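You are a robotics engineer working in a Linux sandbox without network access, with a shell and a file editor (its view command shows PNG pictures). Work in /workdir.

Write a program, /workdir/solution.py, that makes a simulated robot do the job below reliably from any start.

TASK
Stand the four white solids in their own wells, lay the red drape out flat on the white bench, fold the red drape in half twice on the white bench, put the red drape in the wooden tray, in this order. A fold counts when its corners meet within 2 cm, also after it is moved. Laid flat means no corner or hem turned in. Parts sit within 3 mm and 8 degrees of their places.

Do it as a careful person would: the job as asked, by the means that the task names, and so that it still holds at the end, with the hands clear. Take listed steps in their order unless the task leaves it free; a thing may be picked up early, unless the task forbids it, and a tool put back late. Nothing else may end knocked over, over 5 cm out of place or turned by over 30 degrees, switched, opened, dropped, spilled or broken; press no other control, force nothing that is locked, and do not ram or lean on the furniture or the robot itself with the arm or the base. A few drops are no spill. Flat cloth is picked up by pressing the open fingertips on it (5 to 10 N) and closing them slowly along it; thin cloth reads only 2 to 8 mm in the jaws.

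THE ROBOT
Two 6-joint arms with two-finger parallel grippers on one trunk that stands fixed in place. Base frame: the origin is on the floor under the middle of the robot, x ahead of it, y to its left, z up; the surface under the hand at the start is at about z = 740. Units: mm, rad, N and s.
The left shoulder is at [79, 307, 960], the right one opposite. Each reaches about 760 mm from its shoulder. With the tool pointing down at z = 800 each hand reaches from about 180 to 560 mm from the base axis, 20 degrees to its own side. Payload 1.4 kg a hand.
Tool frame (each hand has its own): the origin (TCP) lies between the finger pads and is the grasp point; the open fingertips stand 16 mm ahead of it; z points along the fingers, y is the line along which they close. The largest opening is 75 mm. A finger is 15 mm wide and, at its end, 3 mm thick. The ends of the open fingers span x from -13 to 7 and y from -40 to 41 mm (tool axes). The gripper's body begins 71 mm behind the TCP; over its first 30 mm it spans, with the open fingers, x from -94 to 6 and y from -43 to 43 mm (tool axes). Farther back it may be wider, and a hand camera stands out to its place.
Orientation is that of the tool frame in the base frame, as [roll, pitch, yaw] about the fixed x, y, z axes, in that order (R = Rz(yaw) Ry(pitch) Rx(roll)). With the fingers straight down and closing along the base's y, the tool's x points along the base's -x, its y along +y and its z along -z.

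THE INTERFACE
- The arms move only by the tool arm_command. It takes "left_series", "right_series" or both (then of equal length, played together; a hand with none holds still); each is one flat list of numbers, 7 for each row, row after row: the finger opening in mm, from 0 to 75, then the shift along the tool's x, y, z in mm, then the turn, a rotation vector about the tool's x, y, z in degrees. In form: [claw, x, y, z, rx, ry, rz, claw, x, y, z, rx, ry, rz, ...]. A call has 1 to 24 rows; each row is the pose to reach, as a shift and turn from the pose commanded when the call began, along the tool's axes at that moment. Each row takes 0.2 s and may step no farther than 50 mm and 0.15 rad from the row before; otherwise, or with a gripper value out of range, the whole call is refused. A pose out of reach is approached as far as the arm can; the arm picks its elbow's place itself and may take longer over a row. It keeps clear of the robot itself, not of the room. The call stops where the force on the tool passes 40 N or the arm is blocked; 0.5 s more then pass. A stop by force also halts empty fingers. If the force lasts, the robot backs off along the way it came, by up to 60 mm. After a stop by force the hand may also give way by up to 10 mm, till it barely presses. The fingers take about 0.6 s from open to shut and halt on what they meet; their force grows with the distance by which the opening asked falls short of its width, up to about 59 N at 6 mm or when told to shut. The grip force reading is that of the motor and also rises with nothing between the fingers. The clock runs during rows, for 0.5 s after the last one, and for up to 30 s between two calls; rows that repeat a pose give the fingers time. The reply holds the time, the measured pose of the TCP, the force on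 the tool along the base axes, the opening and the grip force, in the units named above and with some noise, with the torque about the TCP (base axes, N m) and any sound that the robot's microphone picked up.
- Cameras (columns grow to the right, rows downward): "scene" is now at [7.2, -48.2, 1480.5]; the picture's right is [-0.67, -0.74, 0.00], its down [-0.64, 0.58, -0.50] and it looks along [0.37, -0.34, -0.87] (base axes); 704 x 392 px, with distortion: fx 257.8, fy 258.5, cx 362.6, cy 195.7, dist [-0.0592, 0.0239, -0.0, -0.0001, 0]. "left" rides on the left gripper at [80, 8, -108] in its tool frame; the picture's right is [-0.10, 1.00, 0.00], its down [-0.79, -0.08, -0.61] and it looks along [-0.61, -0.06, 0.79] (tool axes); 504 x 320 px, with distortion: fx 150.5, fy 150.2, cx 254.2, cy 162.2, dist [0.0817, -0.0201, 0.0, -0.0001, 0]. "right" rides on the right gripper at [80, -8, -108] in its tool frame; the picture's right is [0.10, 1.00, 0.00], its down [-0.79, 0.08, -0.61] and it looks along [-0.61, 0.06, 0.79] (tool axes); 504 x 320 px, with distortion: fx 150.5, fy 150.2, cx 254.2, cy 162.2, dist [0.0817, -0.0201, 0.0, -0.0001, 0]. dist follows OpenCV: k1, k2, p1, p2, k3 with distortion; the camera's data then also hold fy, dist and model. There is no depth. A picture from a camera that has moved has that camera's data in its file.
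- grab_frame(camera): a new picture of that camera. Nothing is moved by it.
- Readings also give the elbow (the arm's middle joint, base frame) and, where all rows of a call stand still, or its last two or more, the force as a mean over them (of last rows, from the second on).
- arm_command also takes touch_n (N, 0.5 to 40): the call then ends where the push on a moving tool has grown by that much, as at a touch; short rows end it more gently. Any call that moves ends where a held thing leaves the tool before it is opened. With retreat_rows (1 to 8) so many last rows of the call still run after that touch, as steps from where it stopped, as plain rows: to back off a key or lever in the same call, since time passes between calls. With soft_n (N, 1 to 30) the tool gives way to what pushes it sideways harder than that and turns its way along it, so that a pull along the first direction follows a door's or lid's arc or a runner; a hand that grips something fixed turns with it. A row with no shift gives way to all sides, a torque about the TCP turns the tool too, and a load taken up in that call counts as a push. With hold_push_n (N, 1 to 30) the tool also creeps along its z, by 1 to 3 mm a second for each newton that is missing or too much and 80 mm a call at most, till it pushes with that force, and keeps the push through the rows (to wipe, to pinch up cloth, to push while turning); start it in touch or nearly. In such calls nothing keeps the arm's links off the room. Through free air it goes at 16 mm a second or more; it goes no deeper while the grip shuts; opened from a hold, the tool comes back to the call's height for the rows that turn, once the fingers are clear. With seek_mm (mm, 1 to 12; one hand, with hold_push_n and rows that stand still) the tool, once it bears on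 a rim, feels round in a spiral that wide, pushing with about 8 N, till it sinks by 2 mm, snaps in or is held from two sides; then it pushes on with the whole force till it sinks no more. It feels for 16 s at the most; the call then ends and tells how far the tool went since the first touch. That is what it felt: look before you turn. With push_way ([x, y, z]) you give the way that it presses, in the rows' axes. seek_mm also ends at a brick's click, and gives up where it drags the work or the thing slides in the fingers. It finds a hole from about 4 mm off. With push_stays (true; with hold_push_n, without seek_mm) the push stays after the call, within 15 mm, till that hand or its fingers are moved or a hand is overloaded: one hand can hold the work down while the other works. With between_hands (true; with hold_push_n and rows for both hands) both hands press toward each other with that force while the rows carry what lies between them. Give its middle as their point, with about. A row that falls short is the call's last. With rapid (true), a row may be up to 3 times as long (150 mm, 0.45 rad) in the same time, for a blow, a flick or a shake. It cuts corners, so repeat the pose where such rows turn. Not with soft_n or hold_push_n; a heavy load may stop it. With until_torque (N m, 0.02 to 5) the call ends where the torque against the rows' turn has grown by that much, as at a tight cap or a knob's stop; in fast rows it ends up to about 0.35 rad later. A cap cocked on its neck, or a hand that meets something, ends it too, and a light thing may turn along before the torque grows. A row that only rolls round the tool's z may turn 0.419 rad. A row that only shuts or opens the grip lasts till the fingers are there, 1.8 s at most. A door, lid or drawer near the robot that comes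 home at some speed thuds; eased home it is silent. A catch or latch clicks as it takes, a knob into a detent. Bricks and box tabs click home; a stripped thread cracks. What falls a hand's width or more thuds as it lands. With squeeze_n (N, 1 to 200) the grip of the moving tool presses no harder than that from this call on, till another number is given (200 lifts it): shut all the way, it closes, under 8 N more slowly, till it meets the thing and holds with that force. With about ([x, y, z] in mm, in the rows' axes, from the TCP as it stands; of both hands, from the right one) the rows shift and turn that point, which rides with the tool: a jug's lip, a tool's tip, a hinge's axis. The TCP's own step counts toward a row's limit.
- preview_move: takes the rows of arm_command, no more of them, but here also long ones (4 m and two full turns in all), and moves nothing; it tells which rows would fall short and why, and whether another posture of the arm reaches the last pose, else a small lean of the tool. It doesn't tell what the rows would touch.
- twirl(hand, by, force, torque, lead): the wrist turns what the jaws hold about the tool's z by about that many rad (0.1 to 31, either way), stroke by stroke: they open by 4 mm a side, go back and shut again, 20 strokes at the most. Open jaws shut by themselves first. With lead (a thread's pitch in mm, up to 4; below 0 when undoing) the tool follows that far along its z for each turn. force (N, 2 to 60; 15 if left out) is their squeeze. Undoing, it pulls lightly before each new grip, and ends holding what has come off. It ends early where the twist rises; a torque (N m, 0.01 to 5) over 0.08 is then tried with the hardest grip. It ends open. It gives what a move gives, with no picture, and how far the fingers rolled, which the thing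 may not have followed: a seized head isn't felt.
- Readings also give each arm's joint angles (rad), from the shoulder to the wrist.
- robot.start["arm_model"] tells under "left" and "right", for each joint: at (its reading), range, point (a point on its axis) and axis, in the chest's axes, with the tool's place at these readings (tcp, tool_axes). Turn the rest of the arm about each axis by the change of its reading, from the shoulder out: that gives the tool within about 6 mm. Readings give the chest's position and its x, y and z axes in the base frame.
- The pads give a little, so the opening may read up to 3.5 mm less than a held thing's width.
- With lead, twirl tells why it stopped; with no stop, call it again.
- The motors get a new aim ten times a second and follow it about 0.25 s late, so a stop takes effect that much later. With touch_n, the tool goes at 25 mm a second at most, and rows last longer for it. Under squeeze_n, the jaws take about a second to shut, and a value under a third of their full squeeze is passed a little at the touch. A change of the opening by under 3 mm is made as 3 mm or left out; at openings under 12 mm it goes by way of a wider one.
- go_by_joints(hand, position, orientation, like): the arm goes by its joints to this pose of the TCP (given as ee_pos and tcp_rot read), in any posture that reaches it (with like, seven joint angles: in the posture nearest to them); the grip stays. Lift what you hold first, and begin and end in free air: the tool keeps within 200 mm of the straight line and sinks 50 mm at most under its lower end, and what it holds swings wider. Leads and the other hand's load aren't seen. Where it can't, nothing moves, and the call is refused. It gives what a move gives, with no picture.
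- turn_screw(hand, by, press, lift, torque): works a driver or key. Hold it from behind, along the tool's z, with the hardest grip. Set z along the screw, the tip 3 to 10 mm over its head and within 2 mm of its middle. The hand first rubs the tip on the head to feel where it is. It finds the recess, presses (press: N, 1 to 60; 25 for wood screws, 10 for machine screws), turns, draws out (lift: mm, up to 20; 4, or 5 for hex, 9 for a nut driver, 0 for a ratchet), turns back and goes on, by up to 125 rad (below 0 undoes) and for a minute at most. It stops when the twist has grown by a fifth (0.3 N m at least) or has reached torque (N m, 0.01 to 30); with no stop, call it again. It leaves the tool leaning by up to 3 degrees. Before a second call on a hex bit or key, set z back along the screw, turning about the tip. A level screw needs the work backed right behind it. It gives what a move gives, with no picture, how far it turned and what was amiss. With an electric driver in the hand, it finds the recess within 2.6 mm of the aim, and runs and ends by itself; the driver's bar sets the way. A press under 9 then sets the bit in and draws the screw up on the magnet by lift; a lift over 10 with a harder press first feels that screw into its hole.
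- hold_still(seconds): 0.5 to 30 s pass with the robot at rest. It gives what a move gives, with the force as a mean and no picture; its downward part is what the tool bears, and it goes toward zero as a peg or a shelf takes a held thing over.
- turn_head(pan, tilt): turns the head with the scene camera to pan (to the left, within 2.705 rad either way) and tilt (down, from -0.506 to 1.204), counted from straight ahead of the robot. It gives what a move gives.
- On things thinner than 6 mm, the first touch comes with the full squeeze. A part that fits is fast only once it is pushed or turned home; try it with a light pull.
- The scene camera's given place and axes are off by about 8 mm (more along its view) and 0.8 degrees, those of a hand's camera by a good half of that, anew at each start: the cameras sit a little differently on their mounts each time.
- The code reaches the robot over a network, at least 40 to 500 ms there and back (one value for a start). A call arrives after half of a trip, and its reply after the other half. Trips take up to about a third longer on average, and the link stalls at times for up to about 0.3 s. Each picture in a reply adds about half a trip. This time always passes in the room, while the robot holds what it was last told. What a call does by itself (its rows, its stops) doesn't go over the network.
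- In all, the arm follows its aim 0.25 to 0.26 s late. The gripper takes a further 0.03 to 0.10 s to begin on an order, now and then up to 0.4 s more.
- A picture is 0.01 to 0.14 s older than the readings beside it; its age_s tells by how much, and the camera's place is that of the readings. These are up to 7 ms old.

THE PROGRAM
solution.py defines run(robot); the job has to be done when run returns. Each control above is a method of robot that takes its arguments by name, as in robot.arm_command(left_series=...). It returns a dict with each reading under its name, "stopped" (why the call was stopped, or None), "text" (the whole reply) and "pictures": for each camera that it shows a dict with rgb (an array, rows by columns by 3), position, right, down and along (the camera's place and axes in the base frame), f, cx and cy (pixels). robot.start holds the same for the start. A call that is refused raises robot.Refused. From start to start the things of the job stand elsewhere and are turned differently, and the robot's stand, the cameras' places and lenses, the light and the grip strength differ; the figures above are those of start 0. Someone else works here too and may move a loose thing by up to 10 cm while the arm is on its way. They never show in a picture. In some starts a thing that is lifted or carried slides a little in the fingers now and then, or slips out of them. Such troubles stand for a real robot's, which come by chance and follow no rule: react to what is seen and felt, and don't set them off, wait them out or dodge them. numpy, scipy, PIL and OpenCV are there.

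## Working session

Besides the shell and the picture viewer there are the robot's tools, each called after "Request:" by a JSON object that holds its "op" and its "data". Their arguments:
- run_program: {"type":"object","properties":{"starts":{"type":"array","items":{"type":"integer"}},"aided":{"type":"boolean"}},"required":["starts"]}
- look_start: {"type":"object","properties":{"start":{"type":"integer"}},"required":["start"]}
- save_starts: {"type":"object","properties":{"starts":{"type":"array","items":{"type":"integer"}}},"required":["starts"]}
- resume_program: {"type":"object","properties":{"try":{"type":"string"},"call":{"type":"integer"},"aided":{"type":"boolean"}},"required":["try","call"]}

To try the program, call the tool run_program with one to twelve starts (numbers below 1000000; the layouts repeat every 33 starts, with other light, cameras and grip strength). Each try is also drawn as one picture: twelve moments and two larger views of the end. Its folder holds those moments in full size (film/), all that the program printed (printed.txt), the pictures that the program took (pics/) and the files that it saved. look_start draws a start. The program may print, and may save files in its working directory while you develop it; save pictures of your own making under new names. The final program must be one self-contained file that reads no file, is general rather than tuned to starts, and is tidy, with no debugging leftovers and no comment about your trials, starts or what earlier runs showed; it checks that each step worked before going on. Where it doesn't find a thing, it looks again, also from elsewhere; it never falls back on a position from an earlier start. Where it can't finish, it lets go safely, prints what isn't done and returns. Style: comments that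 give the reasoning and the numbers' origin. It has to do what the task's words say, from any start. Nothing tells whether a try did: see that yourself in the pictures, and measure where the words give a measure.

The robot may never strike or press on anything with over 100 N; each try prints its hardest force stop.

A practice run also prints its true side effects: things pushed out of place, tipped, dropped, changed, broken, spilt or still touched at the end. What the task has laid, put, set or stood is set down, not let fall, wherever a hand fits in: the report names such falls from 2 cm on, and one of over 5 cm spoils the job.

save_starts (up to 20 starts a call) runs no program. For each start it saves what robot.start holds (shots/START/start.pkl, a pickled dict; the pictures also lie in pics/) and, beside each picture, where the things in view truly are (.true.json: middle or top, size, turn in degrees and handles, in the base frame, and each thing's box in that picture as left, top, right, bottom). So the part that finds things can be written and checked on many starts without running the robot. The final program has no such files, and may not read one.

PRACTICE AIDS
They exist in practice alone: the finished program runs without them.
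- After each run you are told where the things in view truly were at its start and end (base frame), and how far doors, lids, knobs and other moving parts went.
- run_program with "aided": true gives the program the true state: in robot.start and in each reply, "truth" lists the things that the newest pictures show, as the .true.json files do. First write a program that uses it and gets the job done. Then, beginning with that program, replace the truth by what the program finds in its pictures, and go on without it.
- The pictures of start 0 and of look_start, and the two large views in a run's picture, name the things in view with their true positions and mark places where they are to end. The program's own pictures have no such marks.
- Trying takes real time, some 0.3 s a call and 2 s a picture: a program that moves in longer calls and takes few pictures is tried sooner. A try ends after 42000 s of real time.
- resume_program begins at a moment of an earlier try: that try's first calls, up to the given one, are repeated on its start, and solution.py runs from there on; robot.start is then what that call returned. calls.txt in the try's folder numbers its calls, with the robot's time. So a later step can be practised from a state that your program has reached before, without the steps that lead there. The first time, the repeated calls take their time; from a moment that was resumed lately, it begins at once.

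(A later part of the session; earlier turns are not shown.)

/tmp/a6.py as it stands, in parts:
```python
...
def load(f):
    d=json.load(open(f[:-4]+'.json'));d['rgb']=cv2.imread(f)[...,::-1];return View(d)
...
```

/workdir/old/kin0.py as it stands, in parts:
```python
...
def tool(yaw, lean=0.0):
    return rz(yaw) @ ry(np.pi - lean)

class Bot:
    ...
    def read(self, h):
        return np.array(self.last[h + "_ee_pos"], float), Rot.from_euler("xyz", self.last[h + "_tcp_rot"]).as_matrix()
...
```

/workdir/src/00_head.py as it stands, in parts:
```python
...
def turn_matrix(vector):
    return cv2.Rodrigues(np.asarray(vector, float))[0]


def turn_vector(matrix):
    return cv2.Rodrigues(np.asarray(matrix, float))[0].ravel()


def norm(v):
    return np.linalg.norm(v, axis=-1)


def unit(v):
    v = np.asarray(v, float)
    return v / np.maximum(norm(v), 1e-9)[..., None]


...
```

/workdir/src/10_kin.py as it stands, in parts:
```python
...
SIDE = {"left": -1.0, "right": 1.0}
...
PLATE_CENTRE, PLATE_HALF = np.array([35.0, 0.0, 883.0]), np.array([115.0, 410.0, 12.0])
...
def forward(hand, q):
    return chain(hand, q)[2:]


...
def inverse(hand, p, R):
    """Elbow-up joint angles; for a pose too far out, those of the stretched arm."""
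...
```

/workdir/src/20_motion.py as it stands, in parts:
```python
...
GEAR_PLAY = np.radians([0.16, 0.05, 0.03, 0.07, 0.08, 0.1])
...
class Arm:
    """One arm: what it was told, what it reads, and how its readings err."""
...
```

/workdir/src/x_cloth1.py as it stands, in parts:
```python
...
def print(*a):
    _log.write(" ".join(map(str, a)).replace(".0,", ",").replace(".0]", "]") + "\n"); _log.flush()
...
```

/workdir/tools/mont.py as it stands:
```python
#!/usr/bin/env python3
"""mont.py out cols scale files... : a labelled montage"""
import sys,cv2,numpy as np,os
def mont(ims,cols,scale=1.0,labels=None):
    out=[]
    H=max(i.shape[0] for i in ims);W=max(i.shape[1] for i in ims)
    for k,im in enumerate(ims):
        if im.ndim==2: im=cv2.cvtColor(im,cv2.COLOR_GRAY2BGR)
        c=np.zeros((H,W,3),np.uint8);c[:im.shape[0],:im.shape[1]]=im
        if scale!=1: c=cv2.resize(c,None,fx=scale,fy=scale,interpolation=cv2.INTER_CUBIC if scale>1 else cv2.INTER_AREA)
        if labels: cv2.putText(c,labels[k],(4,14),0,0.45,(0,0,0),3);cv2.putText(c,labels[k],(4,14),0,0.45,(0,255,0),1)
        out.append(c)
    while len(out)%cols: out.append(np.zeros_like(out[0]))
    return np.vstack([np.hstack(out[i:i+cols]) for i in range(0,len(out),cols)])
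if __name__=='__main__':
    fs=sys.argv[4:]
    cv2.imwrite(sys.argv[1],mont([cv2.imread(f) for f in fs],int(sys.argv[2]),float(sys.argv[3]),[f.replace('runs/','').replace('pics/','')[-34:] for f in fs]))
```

View /workdir/v/a.jpg

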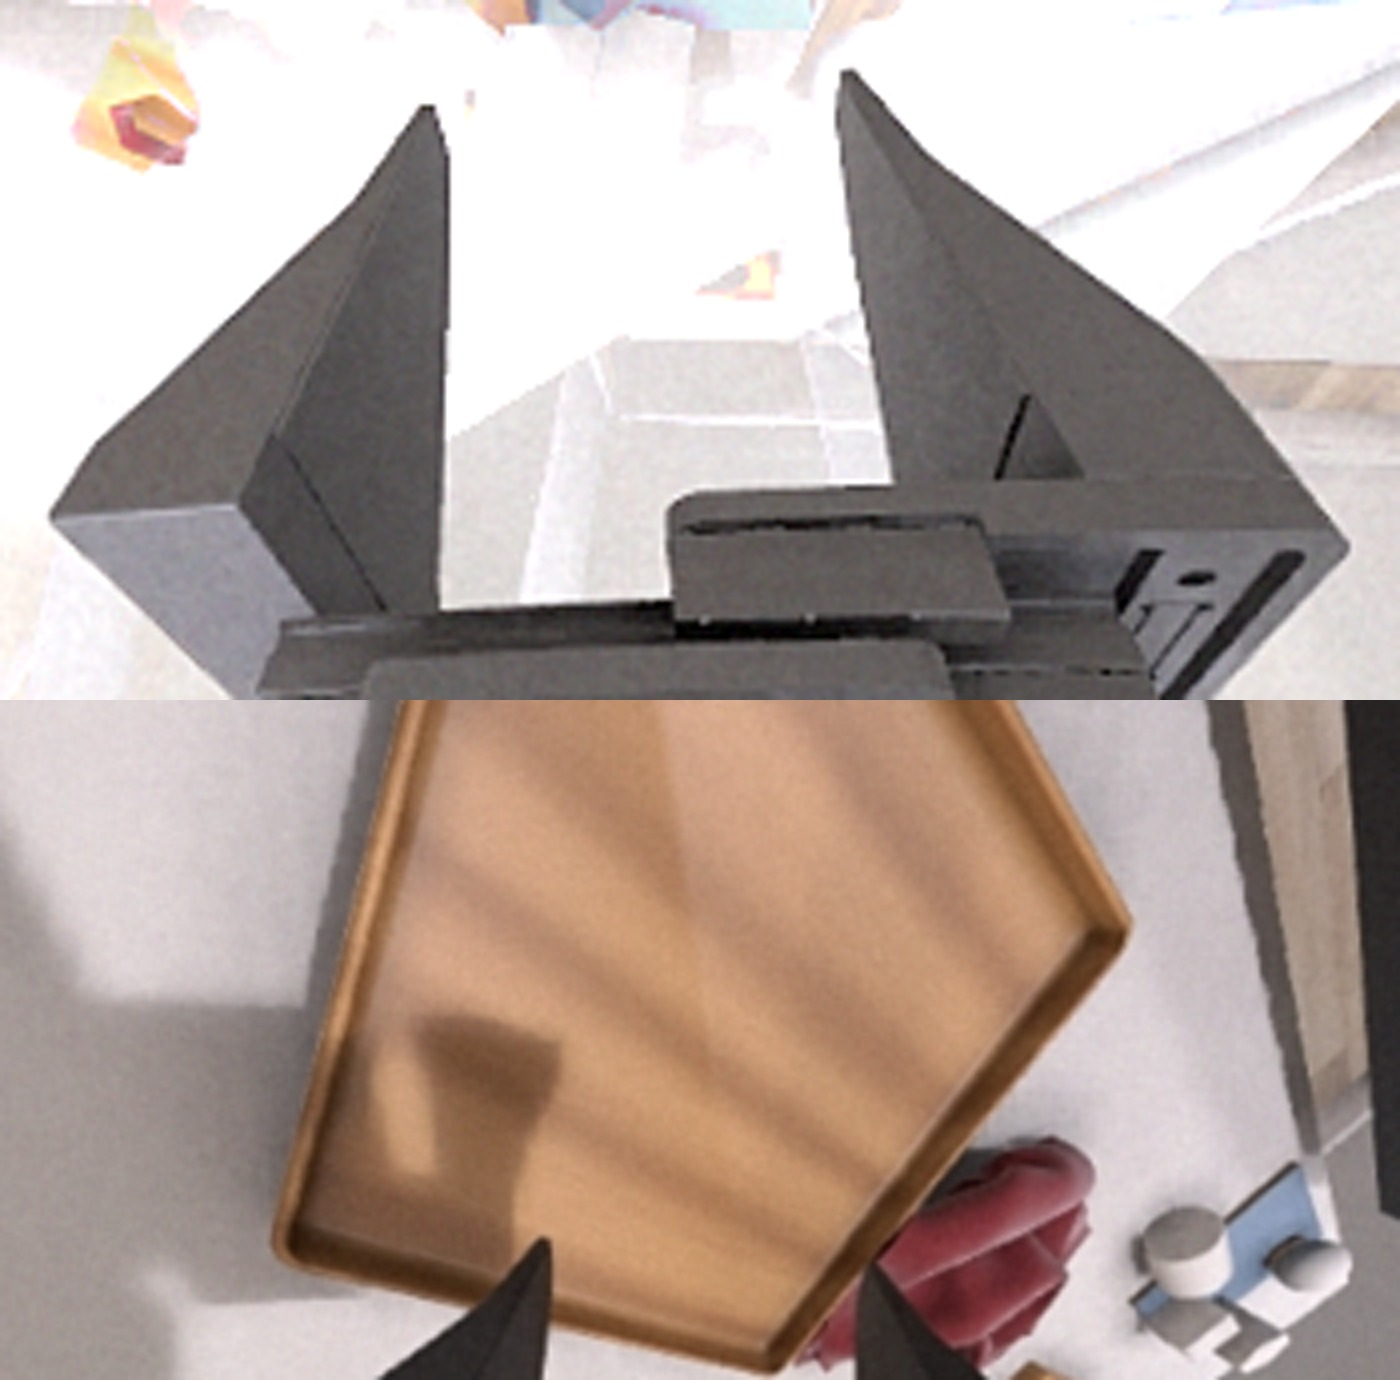

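```bash
cd /workdir && cat > src/30_view.py <<'E'
# ------------------------------------------------------------------ pictures

BRIGHTER = np.array([1.0, 1.0, 1.0]) / 3
LESS_WARM = np.array([-1.0, 0.0, 1.0])
# The outline of a finger as its own hand's camera sees it, from the root of
# the pad over the tip to the back: tool x, y outward from the pad, tool z.
FINGER = np.array([[-70.0, 0.0, -50.0], [-8.0, 0.0, 9.0], [4.0, 0.0, 16.0],
                   [4.0, 2.5, 16.0], [3.0, 7.0, -8.0], [-2.0, 33.0, -55.0]])


def sample(image, uv):
    """Bilinear values of an image at pixel places of any shape."""
    grid = uv.reshape(-1, uv.shape[-2], 2).astype(np.float32)
    values = cv2.remap(image, grid, None, cv2.INTER_LINEAR, borderMode=cv2.BORDER_REPLICATE)
    return values.reshape(uv.shape[:-1] + image.shape[2:])


def disc(radius):
    return cv2.getStructuringElement(cv2.MORPH_ELLIPSE, (2 * int(radius) + 1,) * 2)


def fill_hull(mask, uv):
    cv2.fillConvexPoly(mask, cv2.convexHull(np.round(uv * 16).astype(np.int32)), 1, shift=4)


def given_place(picture):
    axes = np.array([picture["right"], picture["down"], picture["along"]], float).T
    return np.array(picture["position"], float), Rotation.from_matrix(axes).as_matrix()


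class Camera:
    """A camera, and how far it sits off the place that is given for it."""

    def __init__(self, name, start, arm=None):
        self.name, self.arm = name, arm
        self.error = np.zeros(6)  # shift and turn in its own axes
        if arm:
            p, R = given_place(start["pictures"][name])
            self.mount = (p - arm.read[0]) @ arm.read[1], arm.read[1].T @ R

    def corrected(self, p, R):
        return p + R @ self.error[:3], R @ turn_matrix(self.error[3:])


class View:
    """A picture, balanced so that the bench is white, and where it was taken."""

    def __init__(self, camera, picture):
        self.camera, self.given = camera, given_place(picture)
        self.focal = np.float32([picture["f"], picture.get("fy", picture["f"])])
        self.centre = np.float32([picture["cx"], picture["cy"]])
        self.k1, self.k2 = map(float, picture.get("dist", (0, 0))[:2])
        arm = camera.arm
        if arm:
            R = self.given[1] @ camera.mount[1].T
            self.q = inverse(arm.hand, self.given[0] - R @ camera.mount[0], R) - GEAR_PLAY * arm.drag
            self.width = arm.width
        self.locate()

        rgb = cv2.GaussianBlur(np.asarray(picture["rgb"], np.float32), (0, 0), 0.6)
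        pixels = rgb[::4, ::4].reshape(-1, 3)
        pixels = pixels[pixels.max(1) < 250]  # clipped ones have lost their colour cast
        self.colour = rgb / np.median(pixels[pixels.min(1) >= np.percentile(pixels.min(1), 75)], 0)
        self.grey = self.colour.mean(2)
        r, g, b = np.log(cv2.GaussianBlur(self.colour, (0, 0), 0.7) + 0.04).transpose(2, 0, 1)
        # Log colour ratios: the holder and tray are yellower than floor, door and drape.
        self.wood = (r - b > 0.45) & (g - b > 0.22) & (r - g < 0.6)
        self.red = (r - g > 0.4) & (g - b < 0.2) & ~self.wood
        self.blue = b - r > 0.25
        self.white = (abs(r - b) < 0.25) & (r - g < 0.2) & (self.grey > 0.25)
        self.mask_robot()

    def locate(self):
        """Place the view by the present calibration."""
        arm = self.camera.arm
        if arm:
            p, R = self.tool = forward(arm.hand, self.q + arm.offset)
            shift, turn = self.camera.corrected(*self.camera.mount)
            self.p, self.R = p + R @ shift, R @ turn
        else:
            self.p, self.R = self.camera.corrected(*self.given)

    def mask_robot(self):
        """Set self.open: 1 where neither the own hand nor the robot's plate is in the way."""
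        hidden = np.zeros(self.grey.shape, np.uint8)
        if self.camera.arm:
            finger = np.vstack([FINGER, [[0, 36, -68], [-80, 36, -68]]]) + [0, self.width / 2, 0]
            body = np.array(list(itertools.product((-94, 6), (-55, 55), (-62, -100))))
            for part in (finger, finger * [1, -1, 1], body):
                fill_hull(hidden, self.project(self.tool[0] + part @ self.tool[1].T))
        else:
            corners = np.array(list(itertools.product((-1, 1), repeat=3)))
            fill_hull(hidden, self.project(PLATE_CENTRE + corners * PLATE_HALF))
        hidden[[0, -1]] = hidden[:, [0, -1]] = 1
        self.open = 1 - cv2.dilate(hidden, disc(3))

    def stretch(self, x):
        r2 = np.minimum(x[..., :1] ** 2 + x[..., 1:] ** 2, 4.0)
        return 1 + r2 * (self.k1 + self.k2 * r2)

    def pixel(self, local):
        x = local[..., :2] / np.maximum(local[..., 2:], 1)
        return x * self.stretch(x) * self.focal + self.centre

    def project(self, points):
        return self.pixel((points - self.p) @ self.R)

    def on_plane(self, uv, z):
        x = bent = (np.asarray(uv, float) - self.centre) / self.focal
        for _ in range(12):
            x = bent / self.stretch(x)
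        ray = np.concatenate([x, np.ones_like(x[..., :1])], -1) @ self.R.T
        return self.p + ray * (z - self.p[2]) / np.minimum(ray[..., 2:], -1e-3)

    def normals(self, points, along, out):
        """Pixels of edge points, and there the picture's normals on the side of out."""
        uv, ahead, beside = self.project(np.array([points, points + along, points + out]))
        normal = unit((ahead - uv)[:, ::-1] * [1, -1])
        return uv, normal * np.where(((beside - uv) * normal).sum(1) < 0, -1, 1)[:, None]

    def seek_edges(self, uv, normal, contrast, reach):
        """Distance along each normal to the best edge within reach pixels, and its strength.

        contrast is the colour change expected along the normal; None takes any.
        """
        steps = np.arange(-reach - 1, reach + 1.01, 0.5)
        profile = sample(self.colour, uv[:, None] + steps[:, None] * normal[:, None])
        slope = profile[:, 2:] - profile[:, :-2]
        slope = norm(slope) / 3 ** 0.5 if contrast is None else slope @ contrast
        before, here, after, steps = slope[:, :-2], slope[:, 1:-1], slope[:, 2:], steps[2:-2]
        peaks = np.where((here >= before) & (here >= after), here, 0)
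        best = np.arange(len(uv)), np.argmax(peaks * np.exp(-(steps / reach) ** 2), 1)
        lean = (after - before)[best] / np.maximum((2 * here - before - after)[best], 1e-6)
        return steps[best[1]] + 0.25 * np.clip(lean, -1, 1), peaks[best]
E
cat > tools/lib.py <<'E'
"""Loads the src modules for offline work."""
import glob,pickle,sys,json,time
sys.path.insert(0,'/workdir/tools')
from mont import mont
for _f in sorted(glob.glob('/workdir/src/[0-9]*.py')): exec(compile(open(_f).read(),_f,'exec'))
np.set_printoptions(precision=2,suppress=True,linewidth=170)
def bgr(v,scale=1):
    im=(np.clip(v.colour[...,::-1]*215,0,255)).astype(np.uint8)
    return cv2.resize(im,None,fx=scale,fy=scale,interpolation=cv2.INTER_CUBIC) if scale!=1 else im.copy()
def dots(im,uv,scale=1,col=(0,255,0),r=1):
    for u in np.asarray(uv).reshape(-1,2):
        if abs(u).max()<5000: cv2.circle(im,tuple(int(round(16*((x+.5)*scale-.5))) for x in u),int(16*r),col,-1,cv2.LINE_AA,4)
    return im
E
cat > /tmp/f1.py <<'E'
exec(open('/workdir/tools/lib.py').read())
# learn the finger outline from the start pictures
V=[]
for s in range(33):
    st=pickle.load(open(f'shots/{s}/start.pkl','rb'))
    for h in SIDE:
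        a=Arm(h,st);a.width=75;V.append(View(Camera(h,st,a),st['pictures'][h]))
print(np.mean([v.camera.mount[0] for v in V[::2]],0),np.std([v.camera.mount[0] for v in V[::2]],0),np.mean([v.camera.mount[0] for v in V[1::2]],0))
v=V[22]
def tl(v,uv,y):
    ray=(v.on_plane(uv,0)-v.p)@v.tool[1];e=(v.p-v.tool[0])@v.tool[1]
    return e+ray*(y-e[1])/ray[1]
for uv,y in [((217.6,235),-37.5),((219.2,161.6),-37.5),((216.6,150.6),-37.5),((308,225.6),37.5),((297.2,152.6),37.5),((298,144),37.5),((177.6,230),-37.5)]: print(uv,tl(v,uv,y))
ims=[]
for v in V[20:26]:
    f=FINGER+[0,37.5,0];f=np.vstack([f,f*[1,-1,1]])
    ims.append(dots(bgr(v,2),v.project(v.tool[0]+f@v.tool[1].T),2,r=2)[240:560,220:820])
cv2.imwrite('v/a.jpg',mont(ims,3))
E
python3 /tmp/f1.py
```

```text
[  79.95    7.67 -107.14] [0.88 0.69 0.27] [  79.73   -7.81 -108.4 ]
(217.6, 235) [-48.17 -37.5  -40.6 ]
(219.2, 161.6) [ -9.75 -37.5   13.7 ]
(216.6, 150.6) [  2.2  -37.5   15.71]
(308, 225.6) [-37.49  37.5  -42.09]
(297.2, 152.6) [-0.73 37.5   5.87]
(298, 144) [ 8.17 37.5   5.98]
(177.6, 230) [ 10.51 -37.5  -67.4 ]
```

View /workdir/v/a.jpg

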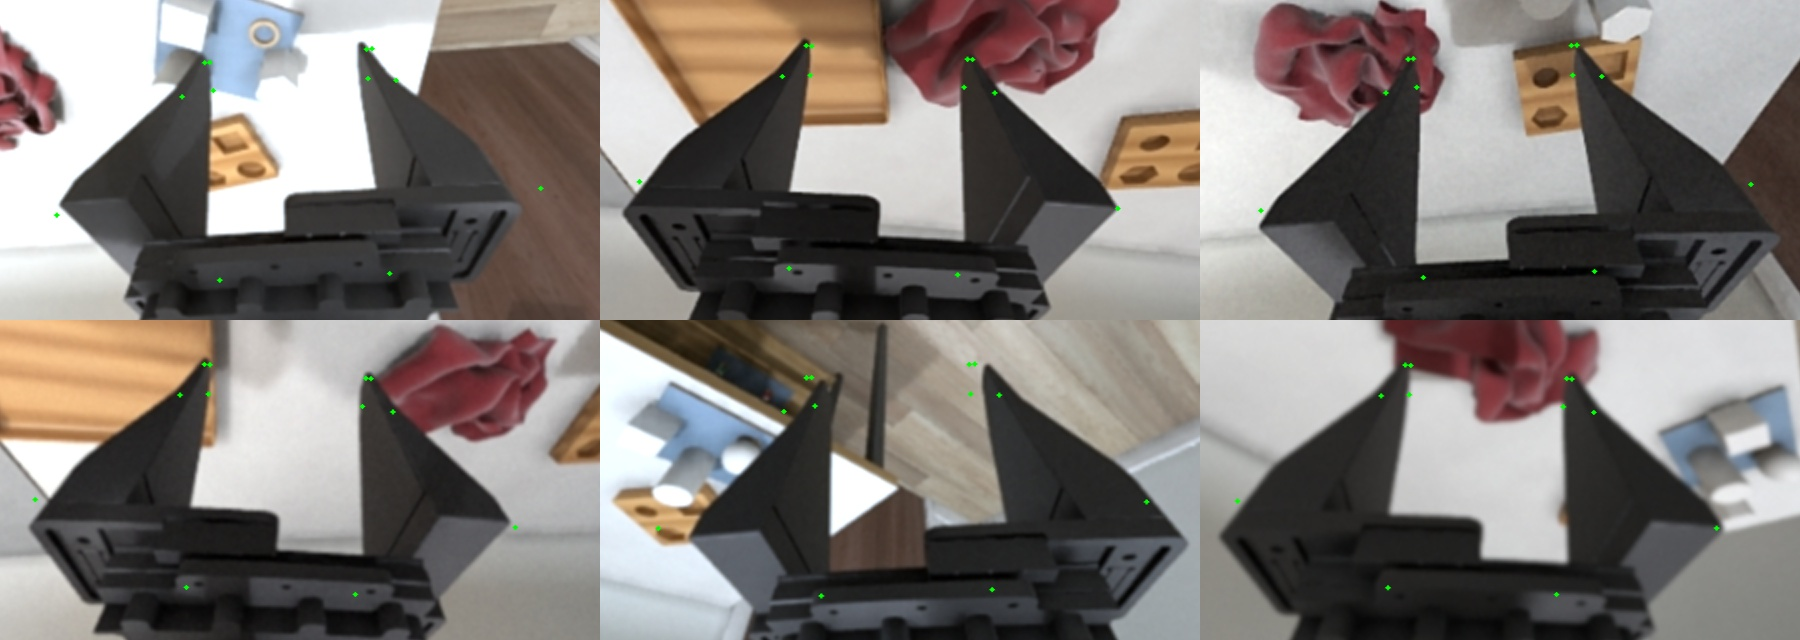

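```bash
cd /workdir && cat > /tmp/f2.py <<'E'
exec(open('/workdir/tools/lib.py').read())
for f in sorted(glob.glob('runs/01[23]_*/survey.pkl'))[2:6]:
    st,out=pickle.load(open(f,'rb'))
    for h in SIDE:
        a=Arm(h,st);c=Camera(h,st,a)
        print(f[5:17],h,c.mount[0], (inverse(h,*a.read)-np.delete(st[h+'_joint angles'],2))*57.3)
        for o in [o for o in out if o['cam']==h][:3]:
            p,R=given_place(o['pic']);print('     ',(p-o['read'][0])@o['read'][1],np.degrees(turn_vector(o['read'][1].T@R@c.mount[1].T)))
E
python3 /tmp/f2.py
```

```text
012_start30/ left [  79.68    8.39 -107.59] [ 0.01  0.09 -0.03 -0.01 -0.08 -0.02]
      [  80.12    8.45 -107.38] [ 0.13  0.03 -0.05]
      [  79.33    8.17 -107.16] [ 0.03  0.   -0.01]
      [  80.75    8.07 -107.77] [ 0.02 -0.03 -0.12]
012_start30/ right [  80.18   -7.76 -108.48] [-0.02 -0.07 -0.02 -0.05  0.02  0.  ]
      [  79.74   -8.42 -108.16] [ 0.04  0.04 -0.06]
      [  80.3    -7.41 -108.27] [ 0.1  -0.13  0.11]
      [  79.94   -7.72 -108.22] [-0.01  0.   -0.01]
013_start1/s left [  79.1    7.8 -107. ] [-0.03  0.09 -0.06  0.12 -0.02 -0.05]
      [  79.03    7.46 -107.18] [ 0.06 -0.04 -0.03]
      [  79.89    6.71 -107.7 ] [ 0.11 -0.02 -0.01]
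      [  79.21    8.2  -107.19] [-0.03 -0.01 -0.04]
013_start1/s right [  79.84   -7.39 -108.3 ] [ 0.01 -0.04  0.07 -0.15  0.    0.03]
      [  80.02   -7.74 -108.15] [-0.03  0.06  0.04]
      [  79.5    -7.88 -108.4 ] [-0.07 -0.04 -0.01]
      [  79.7    -7.32 -108.22] [-0.05  0.05  0.02]
013_start11/ left [  78.93    6.68 -106.9 ] [-0.07  0.03  0.01  0.03  0.05  0.02]
      [  80.39    6.47 -107.08] [-0.06  0.04 -0.05]
      [  81.1     7.27 -107.84] [-0.07  0.04 -0.03]
      [  79.2     6.96 -106.41] [-0.06 -0.08 -0.06]
013_start11/ right [  79.44   -7.19 -108.58] [-0.02 -0.1   0.16 -0.15  0.02  0.12]
      [  79.94   -7.68 -108.4 ] [-0.03 -0.08  0.02]
      [  79.39   -7.61 -108.21] [-0.07  0.08  0.08]
      [  79.59   -7.21 -108.19] [-0.05 -0.02  0.09]
013_start17/ left [  81.13    8.24 -106.95] [ 0.02 -0.09  0.05  0.06  0.06 -0.01]
      [  80.63    8.97 -107.05] [-0.04 -0.05  0.03]
      [  79.36    8.64 -106.73] [ 0.03 -0.03 -0.01]
      [  81.15    7.85 -107.6 ] [-0.07  0.04  0.07]
013_start17/ right [  79.79   -8.23 -108.44] [-0.07  0.09 -0.09  0.05  0.03 -0.11]
      [  79.46   -8.12 -108.53] [ 0.11  0.01 -0.09]
      [  80.75   -8.17 -108.63] [ 0.11 -0.11 -0.06]
      [  79.4    -7.92 -108.81] [ 0.05  0.06 -0.05]
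```

```bash
cd /workdir && cat > /tmp/f2.py <<'E'
exec(open('/workdir/tools/lib.py').read())
for f in sorted(glob.glob('runs/01[23]_*/survey.pkl'))[2:8]:
    st,out=pickle.load(open(f,'rb'))
    for h in SIDE:
        O=[o for o in out if o['cam']==h]
        A=np.vstack([np.c_[o['read'][1],np.eye(3)] for o in O]);b=np.concatenate([given_place(o['pic'])[0]-o['read'][0] for o in O])
        x=np.linalg.lstsq(A,b,rcond=None)[0];print(f[5:17],h,x,'%.2f'%(A@x-b).std(), st['chest position'],Rotation.from_matrix([o['read'][1].T@given_place(o['pic'])[1] for o in O]).mean().as_euler('ZYZ',degrees=True))
E
python3 /tmp/f2.py
```

```text
012_start30/ left [  79.88    7.7  -107.65    0.31    0.77   -0.29] 0.08 [-0.0, 0.0, 959.9] [-174.38   37.73  -89.99]
012_start30/ right [  79.69   -7.6  -107.75   -0.55    0.06    0.46] 0.12 [-0.0, 0.0, 959.9] [174.46  37.71 -90.03]
013_start1/s left [  79.91    7.87 -107.7     1.04    0.17   -0.43] 0.12 [0.1, 0.1, 960.1] [-174.47   37.77  -89.94]
013_start1/s right [  79.76   -7.85 -107.9    -0.07    0.32    0.44] 0.10 [0.1, 0.1, 960.1] [174.36  37.74 -89.94]
013_start11/ left [  79.82    7.8  -107.62    0.69   -1.17   -0.54] 0.12 [0.1, -0.0, 960.1] [-174.43   37.73  -90.03]
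013_start11/ right [  79.65   -7.85 -107.57   -0.03    0.3     0.79] 0.08 [0.1, -0.0, 960.1] [174.45  37.72 -90.07]
013_start17/ left [  79.92    7.79 -107.25   -1.15    0.27   -0.1 ] 0.16 [0.0, 0.1, 960.0] [-174.45   37.76  -89.94]
013_start17/ right [  79.91   -7.76 -107.64    0.33   -0.74    0.95] 0.19 [0.0, 0.1, 960.0] [174.45  37.73 -90.03]
013_start18/ left [  79.71    7.96 -107.98   -0.93   -0.05   -0.7 ] 0.15 [0.1, 0.0, 959.9] [-174.37   37.79  -90.07]
013_start18/ right [  80.03   -8.01 -107.68    0.16   -0.17    0.67] 0.08 [0.1, 0.0, 959.9] [174.41  37.78 -90.06]
013_start2/s left [  79.69    7.88 -108.      0.06   -0.89   -0.57] 0.12 [0.0, 0.0, 960.1] [-174.3    37.72  -90.08]
013_start2/s right [  79.91   -7.55 -107.72    0.46   -0.11    0.64] 0.09 [0.0, 0.0, 960.1] [174.44  37.76 -90.06]
```

```bash
cd /workdir && python3 - <<'P'
s=open('src/30_view.py').read()
s=s.replace("""            p, R = given_place(start["pictures"][name])
            self.mount = (p - arm.read[0]) @ arm.read[1], arm.read[1].T @ R
""","""            p, R = given_place(start["pictures"][name])
            self.mount = np.array([80.0, -8.0 * SIDE[name], -108.0]), arm.read[1].T @ R
            # Its pictures' places differ from the arm's readings by a constant.
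            self.bias = p - arm.read[0] - arm.read[1] @ self.mount[0]
""")
s=s.replace("""            self.q = inverse(arm.hand, self.given[0] - R @ camera.mount[0], R) - GEAR_PLAY * arm.drag
""","""            p = self.given[0] - camera.bias - R @ camera.mount[0]
            self.q = inverse(arm.hand, p, R) - GEAR_PLAY * arm.drag
""")
open('src/30_view.py','w').write(s)
P
cat > /tmp/f1.py <<'E'
exec(open('/workdir/tools/lib.py').read())
V=[]
for s in range(33):
    st=pickle.load(open(f'shots/{s}/start.pkl','rb'))
    for h in SIDE:
        a=Arm(h,st);a.width=75;V.append(View(Camera(h,st,a),st['pictures'][h]))
F=np.array([[-38,0,-38],[-5,0,10],[4,0,16],[4,2.5,16],[5,8,-8],[7,26,-50.]])
def edges(F):
    P=[];A=[];O=[];I=[]
    for k,(n,o) in enumerate([(10,[0,-1,0]),(2,[0,-1,0]),(0,[1,0,1]),(4,[0,1,0]),(10,[0,1,0])]):
        for t in (np.arange(n)+.7)/(n+.4):
            for s in (1,-1):
                m=np.array([1,s,1]);P.append((F[k]+t*(F[k+1]-F[k])+[0,37.5,0])*m);A.append(unit(F[k+1]-F[k])*m);O.append(o*m)
    return np.array(P),np.array(A),np.array(O)
SIG=np.r_[2.5,2.5,5,np.radians([.5,.5,.5])]
def pix(v,P,e):
    c=v.camera;c.error=e;p,R=c.corrected(*c.mount);return v.pixel((P-p)@R)
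M={}
def match(v,reach):
    P,A,O=edges(F);v.locate();p,R=v.tool
    uv,n=v.normals(p+P@R.T,A@R.T,O@R.T);d,g=v.seek_edges(uv,n,BRIGHTER,reach)
    m=uv+d[:,None]*n;ok=(g>0.04)&(sample(v.grey,m-2.5*n)<0.42)
    M[v]=m,n,ok
    f=lambda x:np.r_[((pix(v,P,x*SIG)-m)*n).sum(1)*ok/(reach/6),x*.7]
    r=least_squares(f,v.camera.error/SIG,loss='soft_l1',max_nfev=6);v.camera.error=r.x*SIG
    return abs(r.fun[:-6][ok]).mean()*reach/6
free=[(0,0),(1,0),(1,2),(2,0),(3,1),(4,0),(4,1),(4,2),(5,0),(5,1)]
for reach in (16,12,8,5,4,3,3,3):
    e=[match(v,reach) for v in V]
    # Gauss-Newton on the shared outline, the mounts eliminated
    H=np.eye(len(free))*1e-2;g=np.zeros(len(free));P=edges(F)[0];dP=[]
    for i in free: G=F.copy();G[i]+=.01;G[3,0]=G[2,0];dP.append(edges(G)[0])
    for v,ee in zip(V,e):
        if ee>2*np.median(e): continue
        m,n,ok=M[v];x=v.camera.error/SIG;f=lambda P,x:np.r_[((pix(v,P,x*SIG)-m)*n).sum(1)*ok/.4,x]
        r=f(P,x);J=np.array([(f(Q,x)-r)/.01 for Q in dP]).T;K=np.array([(f(P,x+.01*u)-r)/.01 for u in np.eye(6)]).T;v.camera.error=x*SIG
        w=np.r_[1/np.sqrt(1+(r[:-6]/reach*3)**2),np.ones(6)][:,None];J*=w;K*=w;r*=w[:,0]
        Q=np.eye(len(r))-K@np.linalg.pinv(K);H+=J.T@Q@J;g+=J.T@Q@r
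    for i,d in zip(free,np.linalg.solve(H,g)): F[i]-=np.clip(d,-2,2)
    F[3,0]=F[2,0]
    print(reach,np.percentile(e,[50,90,100]),F.ravel())
e=[match(v,3) for v in V]
X=np.array([v.camera.error for v in V])*[1,1,1,57.3,57.3,57.3]
print(X[::2].mean(0),X[1::2].mean(0),X.std(0),X.min(0),X.max(0))
ims=[]
for v in V[20:26]:
    v.locate();ims.append(dots(bgr(v,3),v.project(v.tool[0]+edges(F)[0]@v.tool[1].T),3,r=1.3)[390:750,420:1120])
cv2.imwrite('v/a.jpg',mont(ims,3))
E
python3 /tmp/f1.py
```

```text
16 [0.94 1.82 2.59] [-39.89   0.   -38.    -7.     0.    11.16   6.     0.    16.     6.     1.34  16.     7.     6.   -10.     9.    24.   -50.  ]
12 [0.73 1.15 1.59] [-41.89   0.   -38.    -7.43   0.    13.16   6.52   0.    16.     6.52   2.03  16.     9.     5.35 -12.    11.    22.   -50.  ]
8 [0.46 0.73 1.07] [-43.8    0.   -38.    -7.63   0.    15.16   6.25   0.    16.     6.25   2.02  16.     8.72   5.38 -14.    11.2   20.   -50.  ]
5 [0.28 0.39 0.69] [-43.91   0.   -38.    -7.53   0.    15.69   6.38   0.    16.     6.38   2.01  16.     8.34   5.68 -14.56  10.86  18.   -50.  ]
4 [0.2  0.28 0.34] [-44.02   0.   -38.    -7.38   0.    16.17   6.47   0.    16.     6.47   1.94  16.     8.41   5.67 -14.64  10.52  17.98 -50.  ]
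3 [0.15 0.21 0.33] [-44.01   0.   -38.    -7.5    0.    16.26   6.53   0.    16.     6.53   1.81  16.     8.44   5.63 -14.64  10.52  17.98 -50.  ]
3 [0.14 0.2  0.28] [-43.9    0.   -38.    -7.58   0.    16.24   6.48   0.    16.     6.48   1.84  16.     8.48   5.58 -14.67  10.57  17.89 -50.  ]
3 [0.15 0.2  0.28] [-43.85   0.   -38.    -7.6    0.    16.2    6.49   0.    16.     6.49   1.84  16.     8.51   5.57 -14.75  10.64  17.81 -50.  ]
[-0.25 -0.05  0.96  0.01  0.3   0.23] [ 0.25 -0.23  0.72  0.04  0.02 -0.1 ] [2.62 2.79 4.65 0.32 0.33 0.34] [-7.45 -6.97 -8.47 -0.65 -0.48 -0.74] [ 5.72  5.35 12.15  0.87  1.03  0.86]
```

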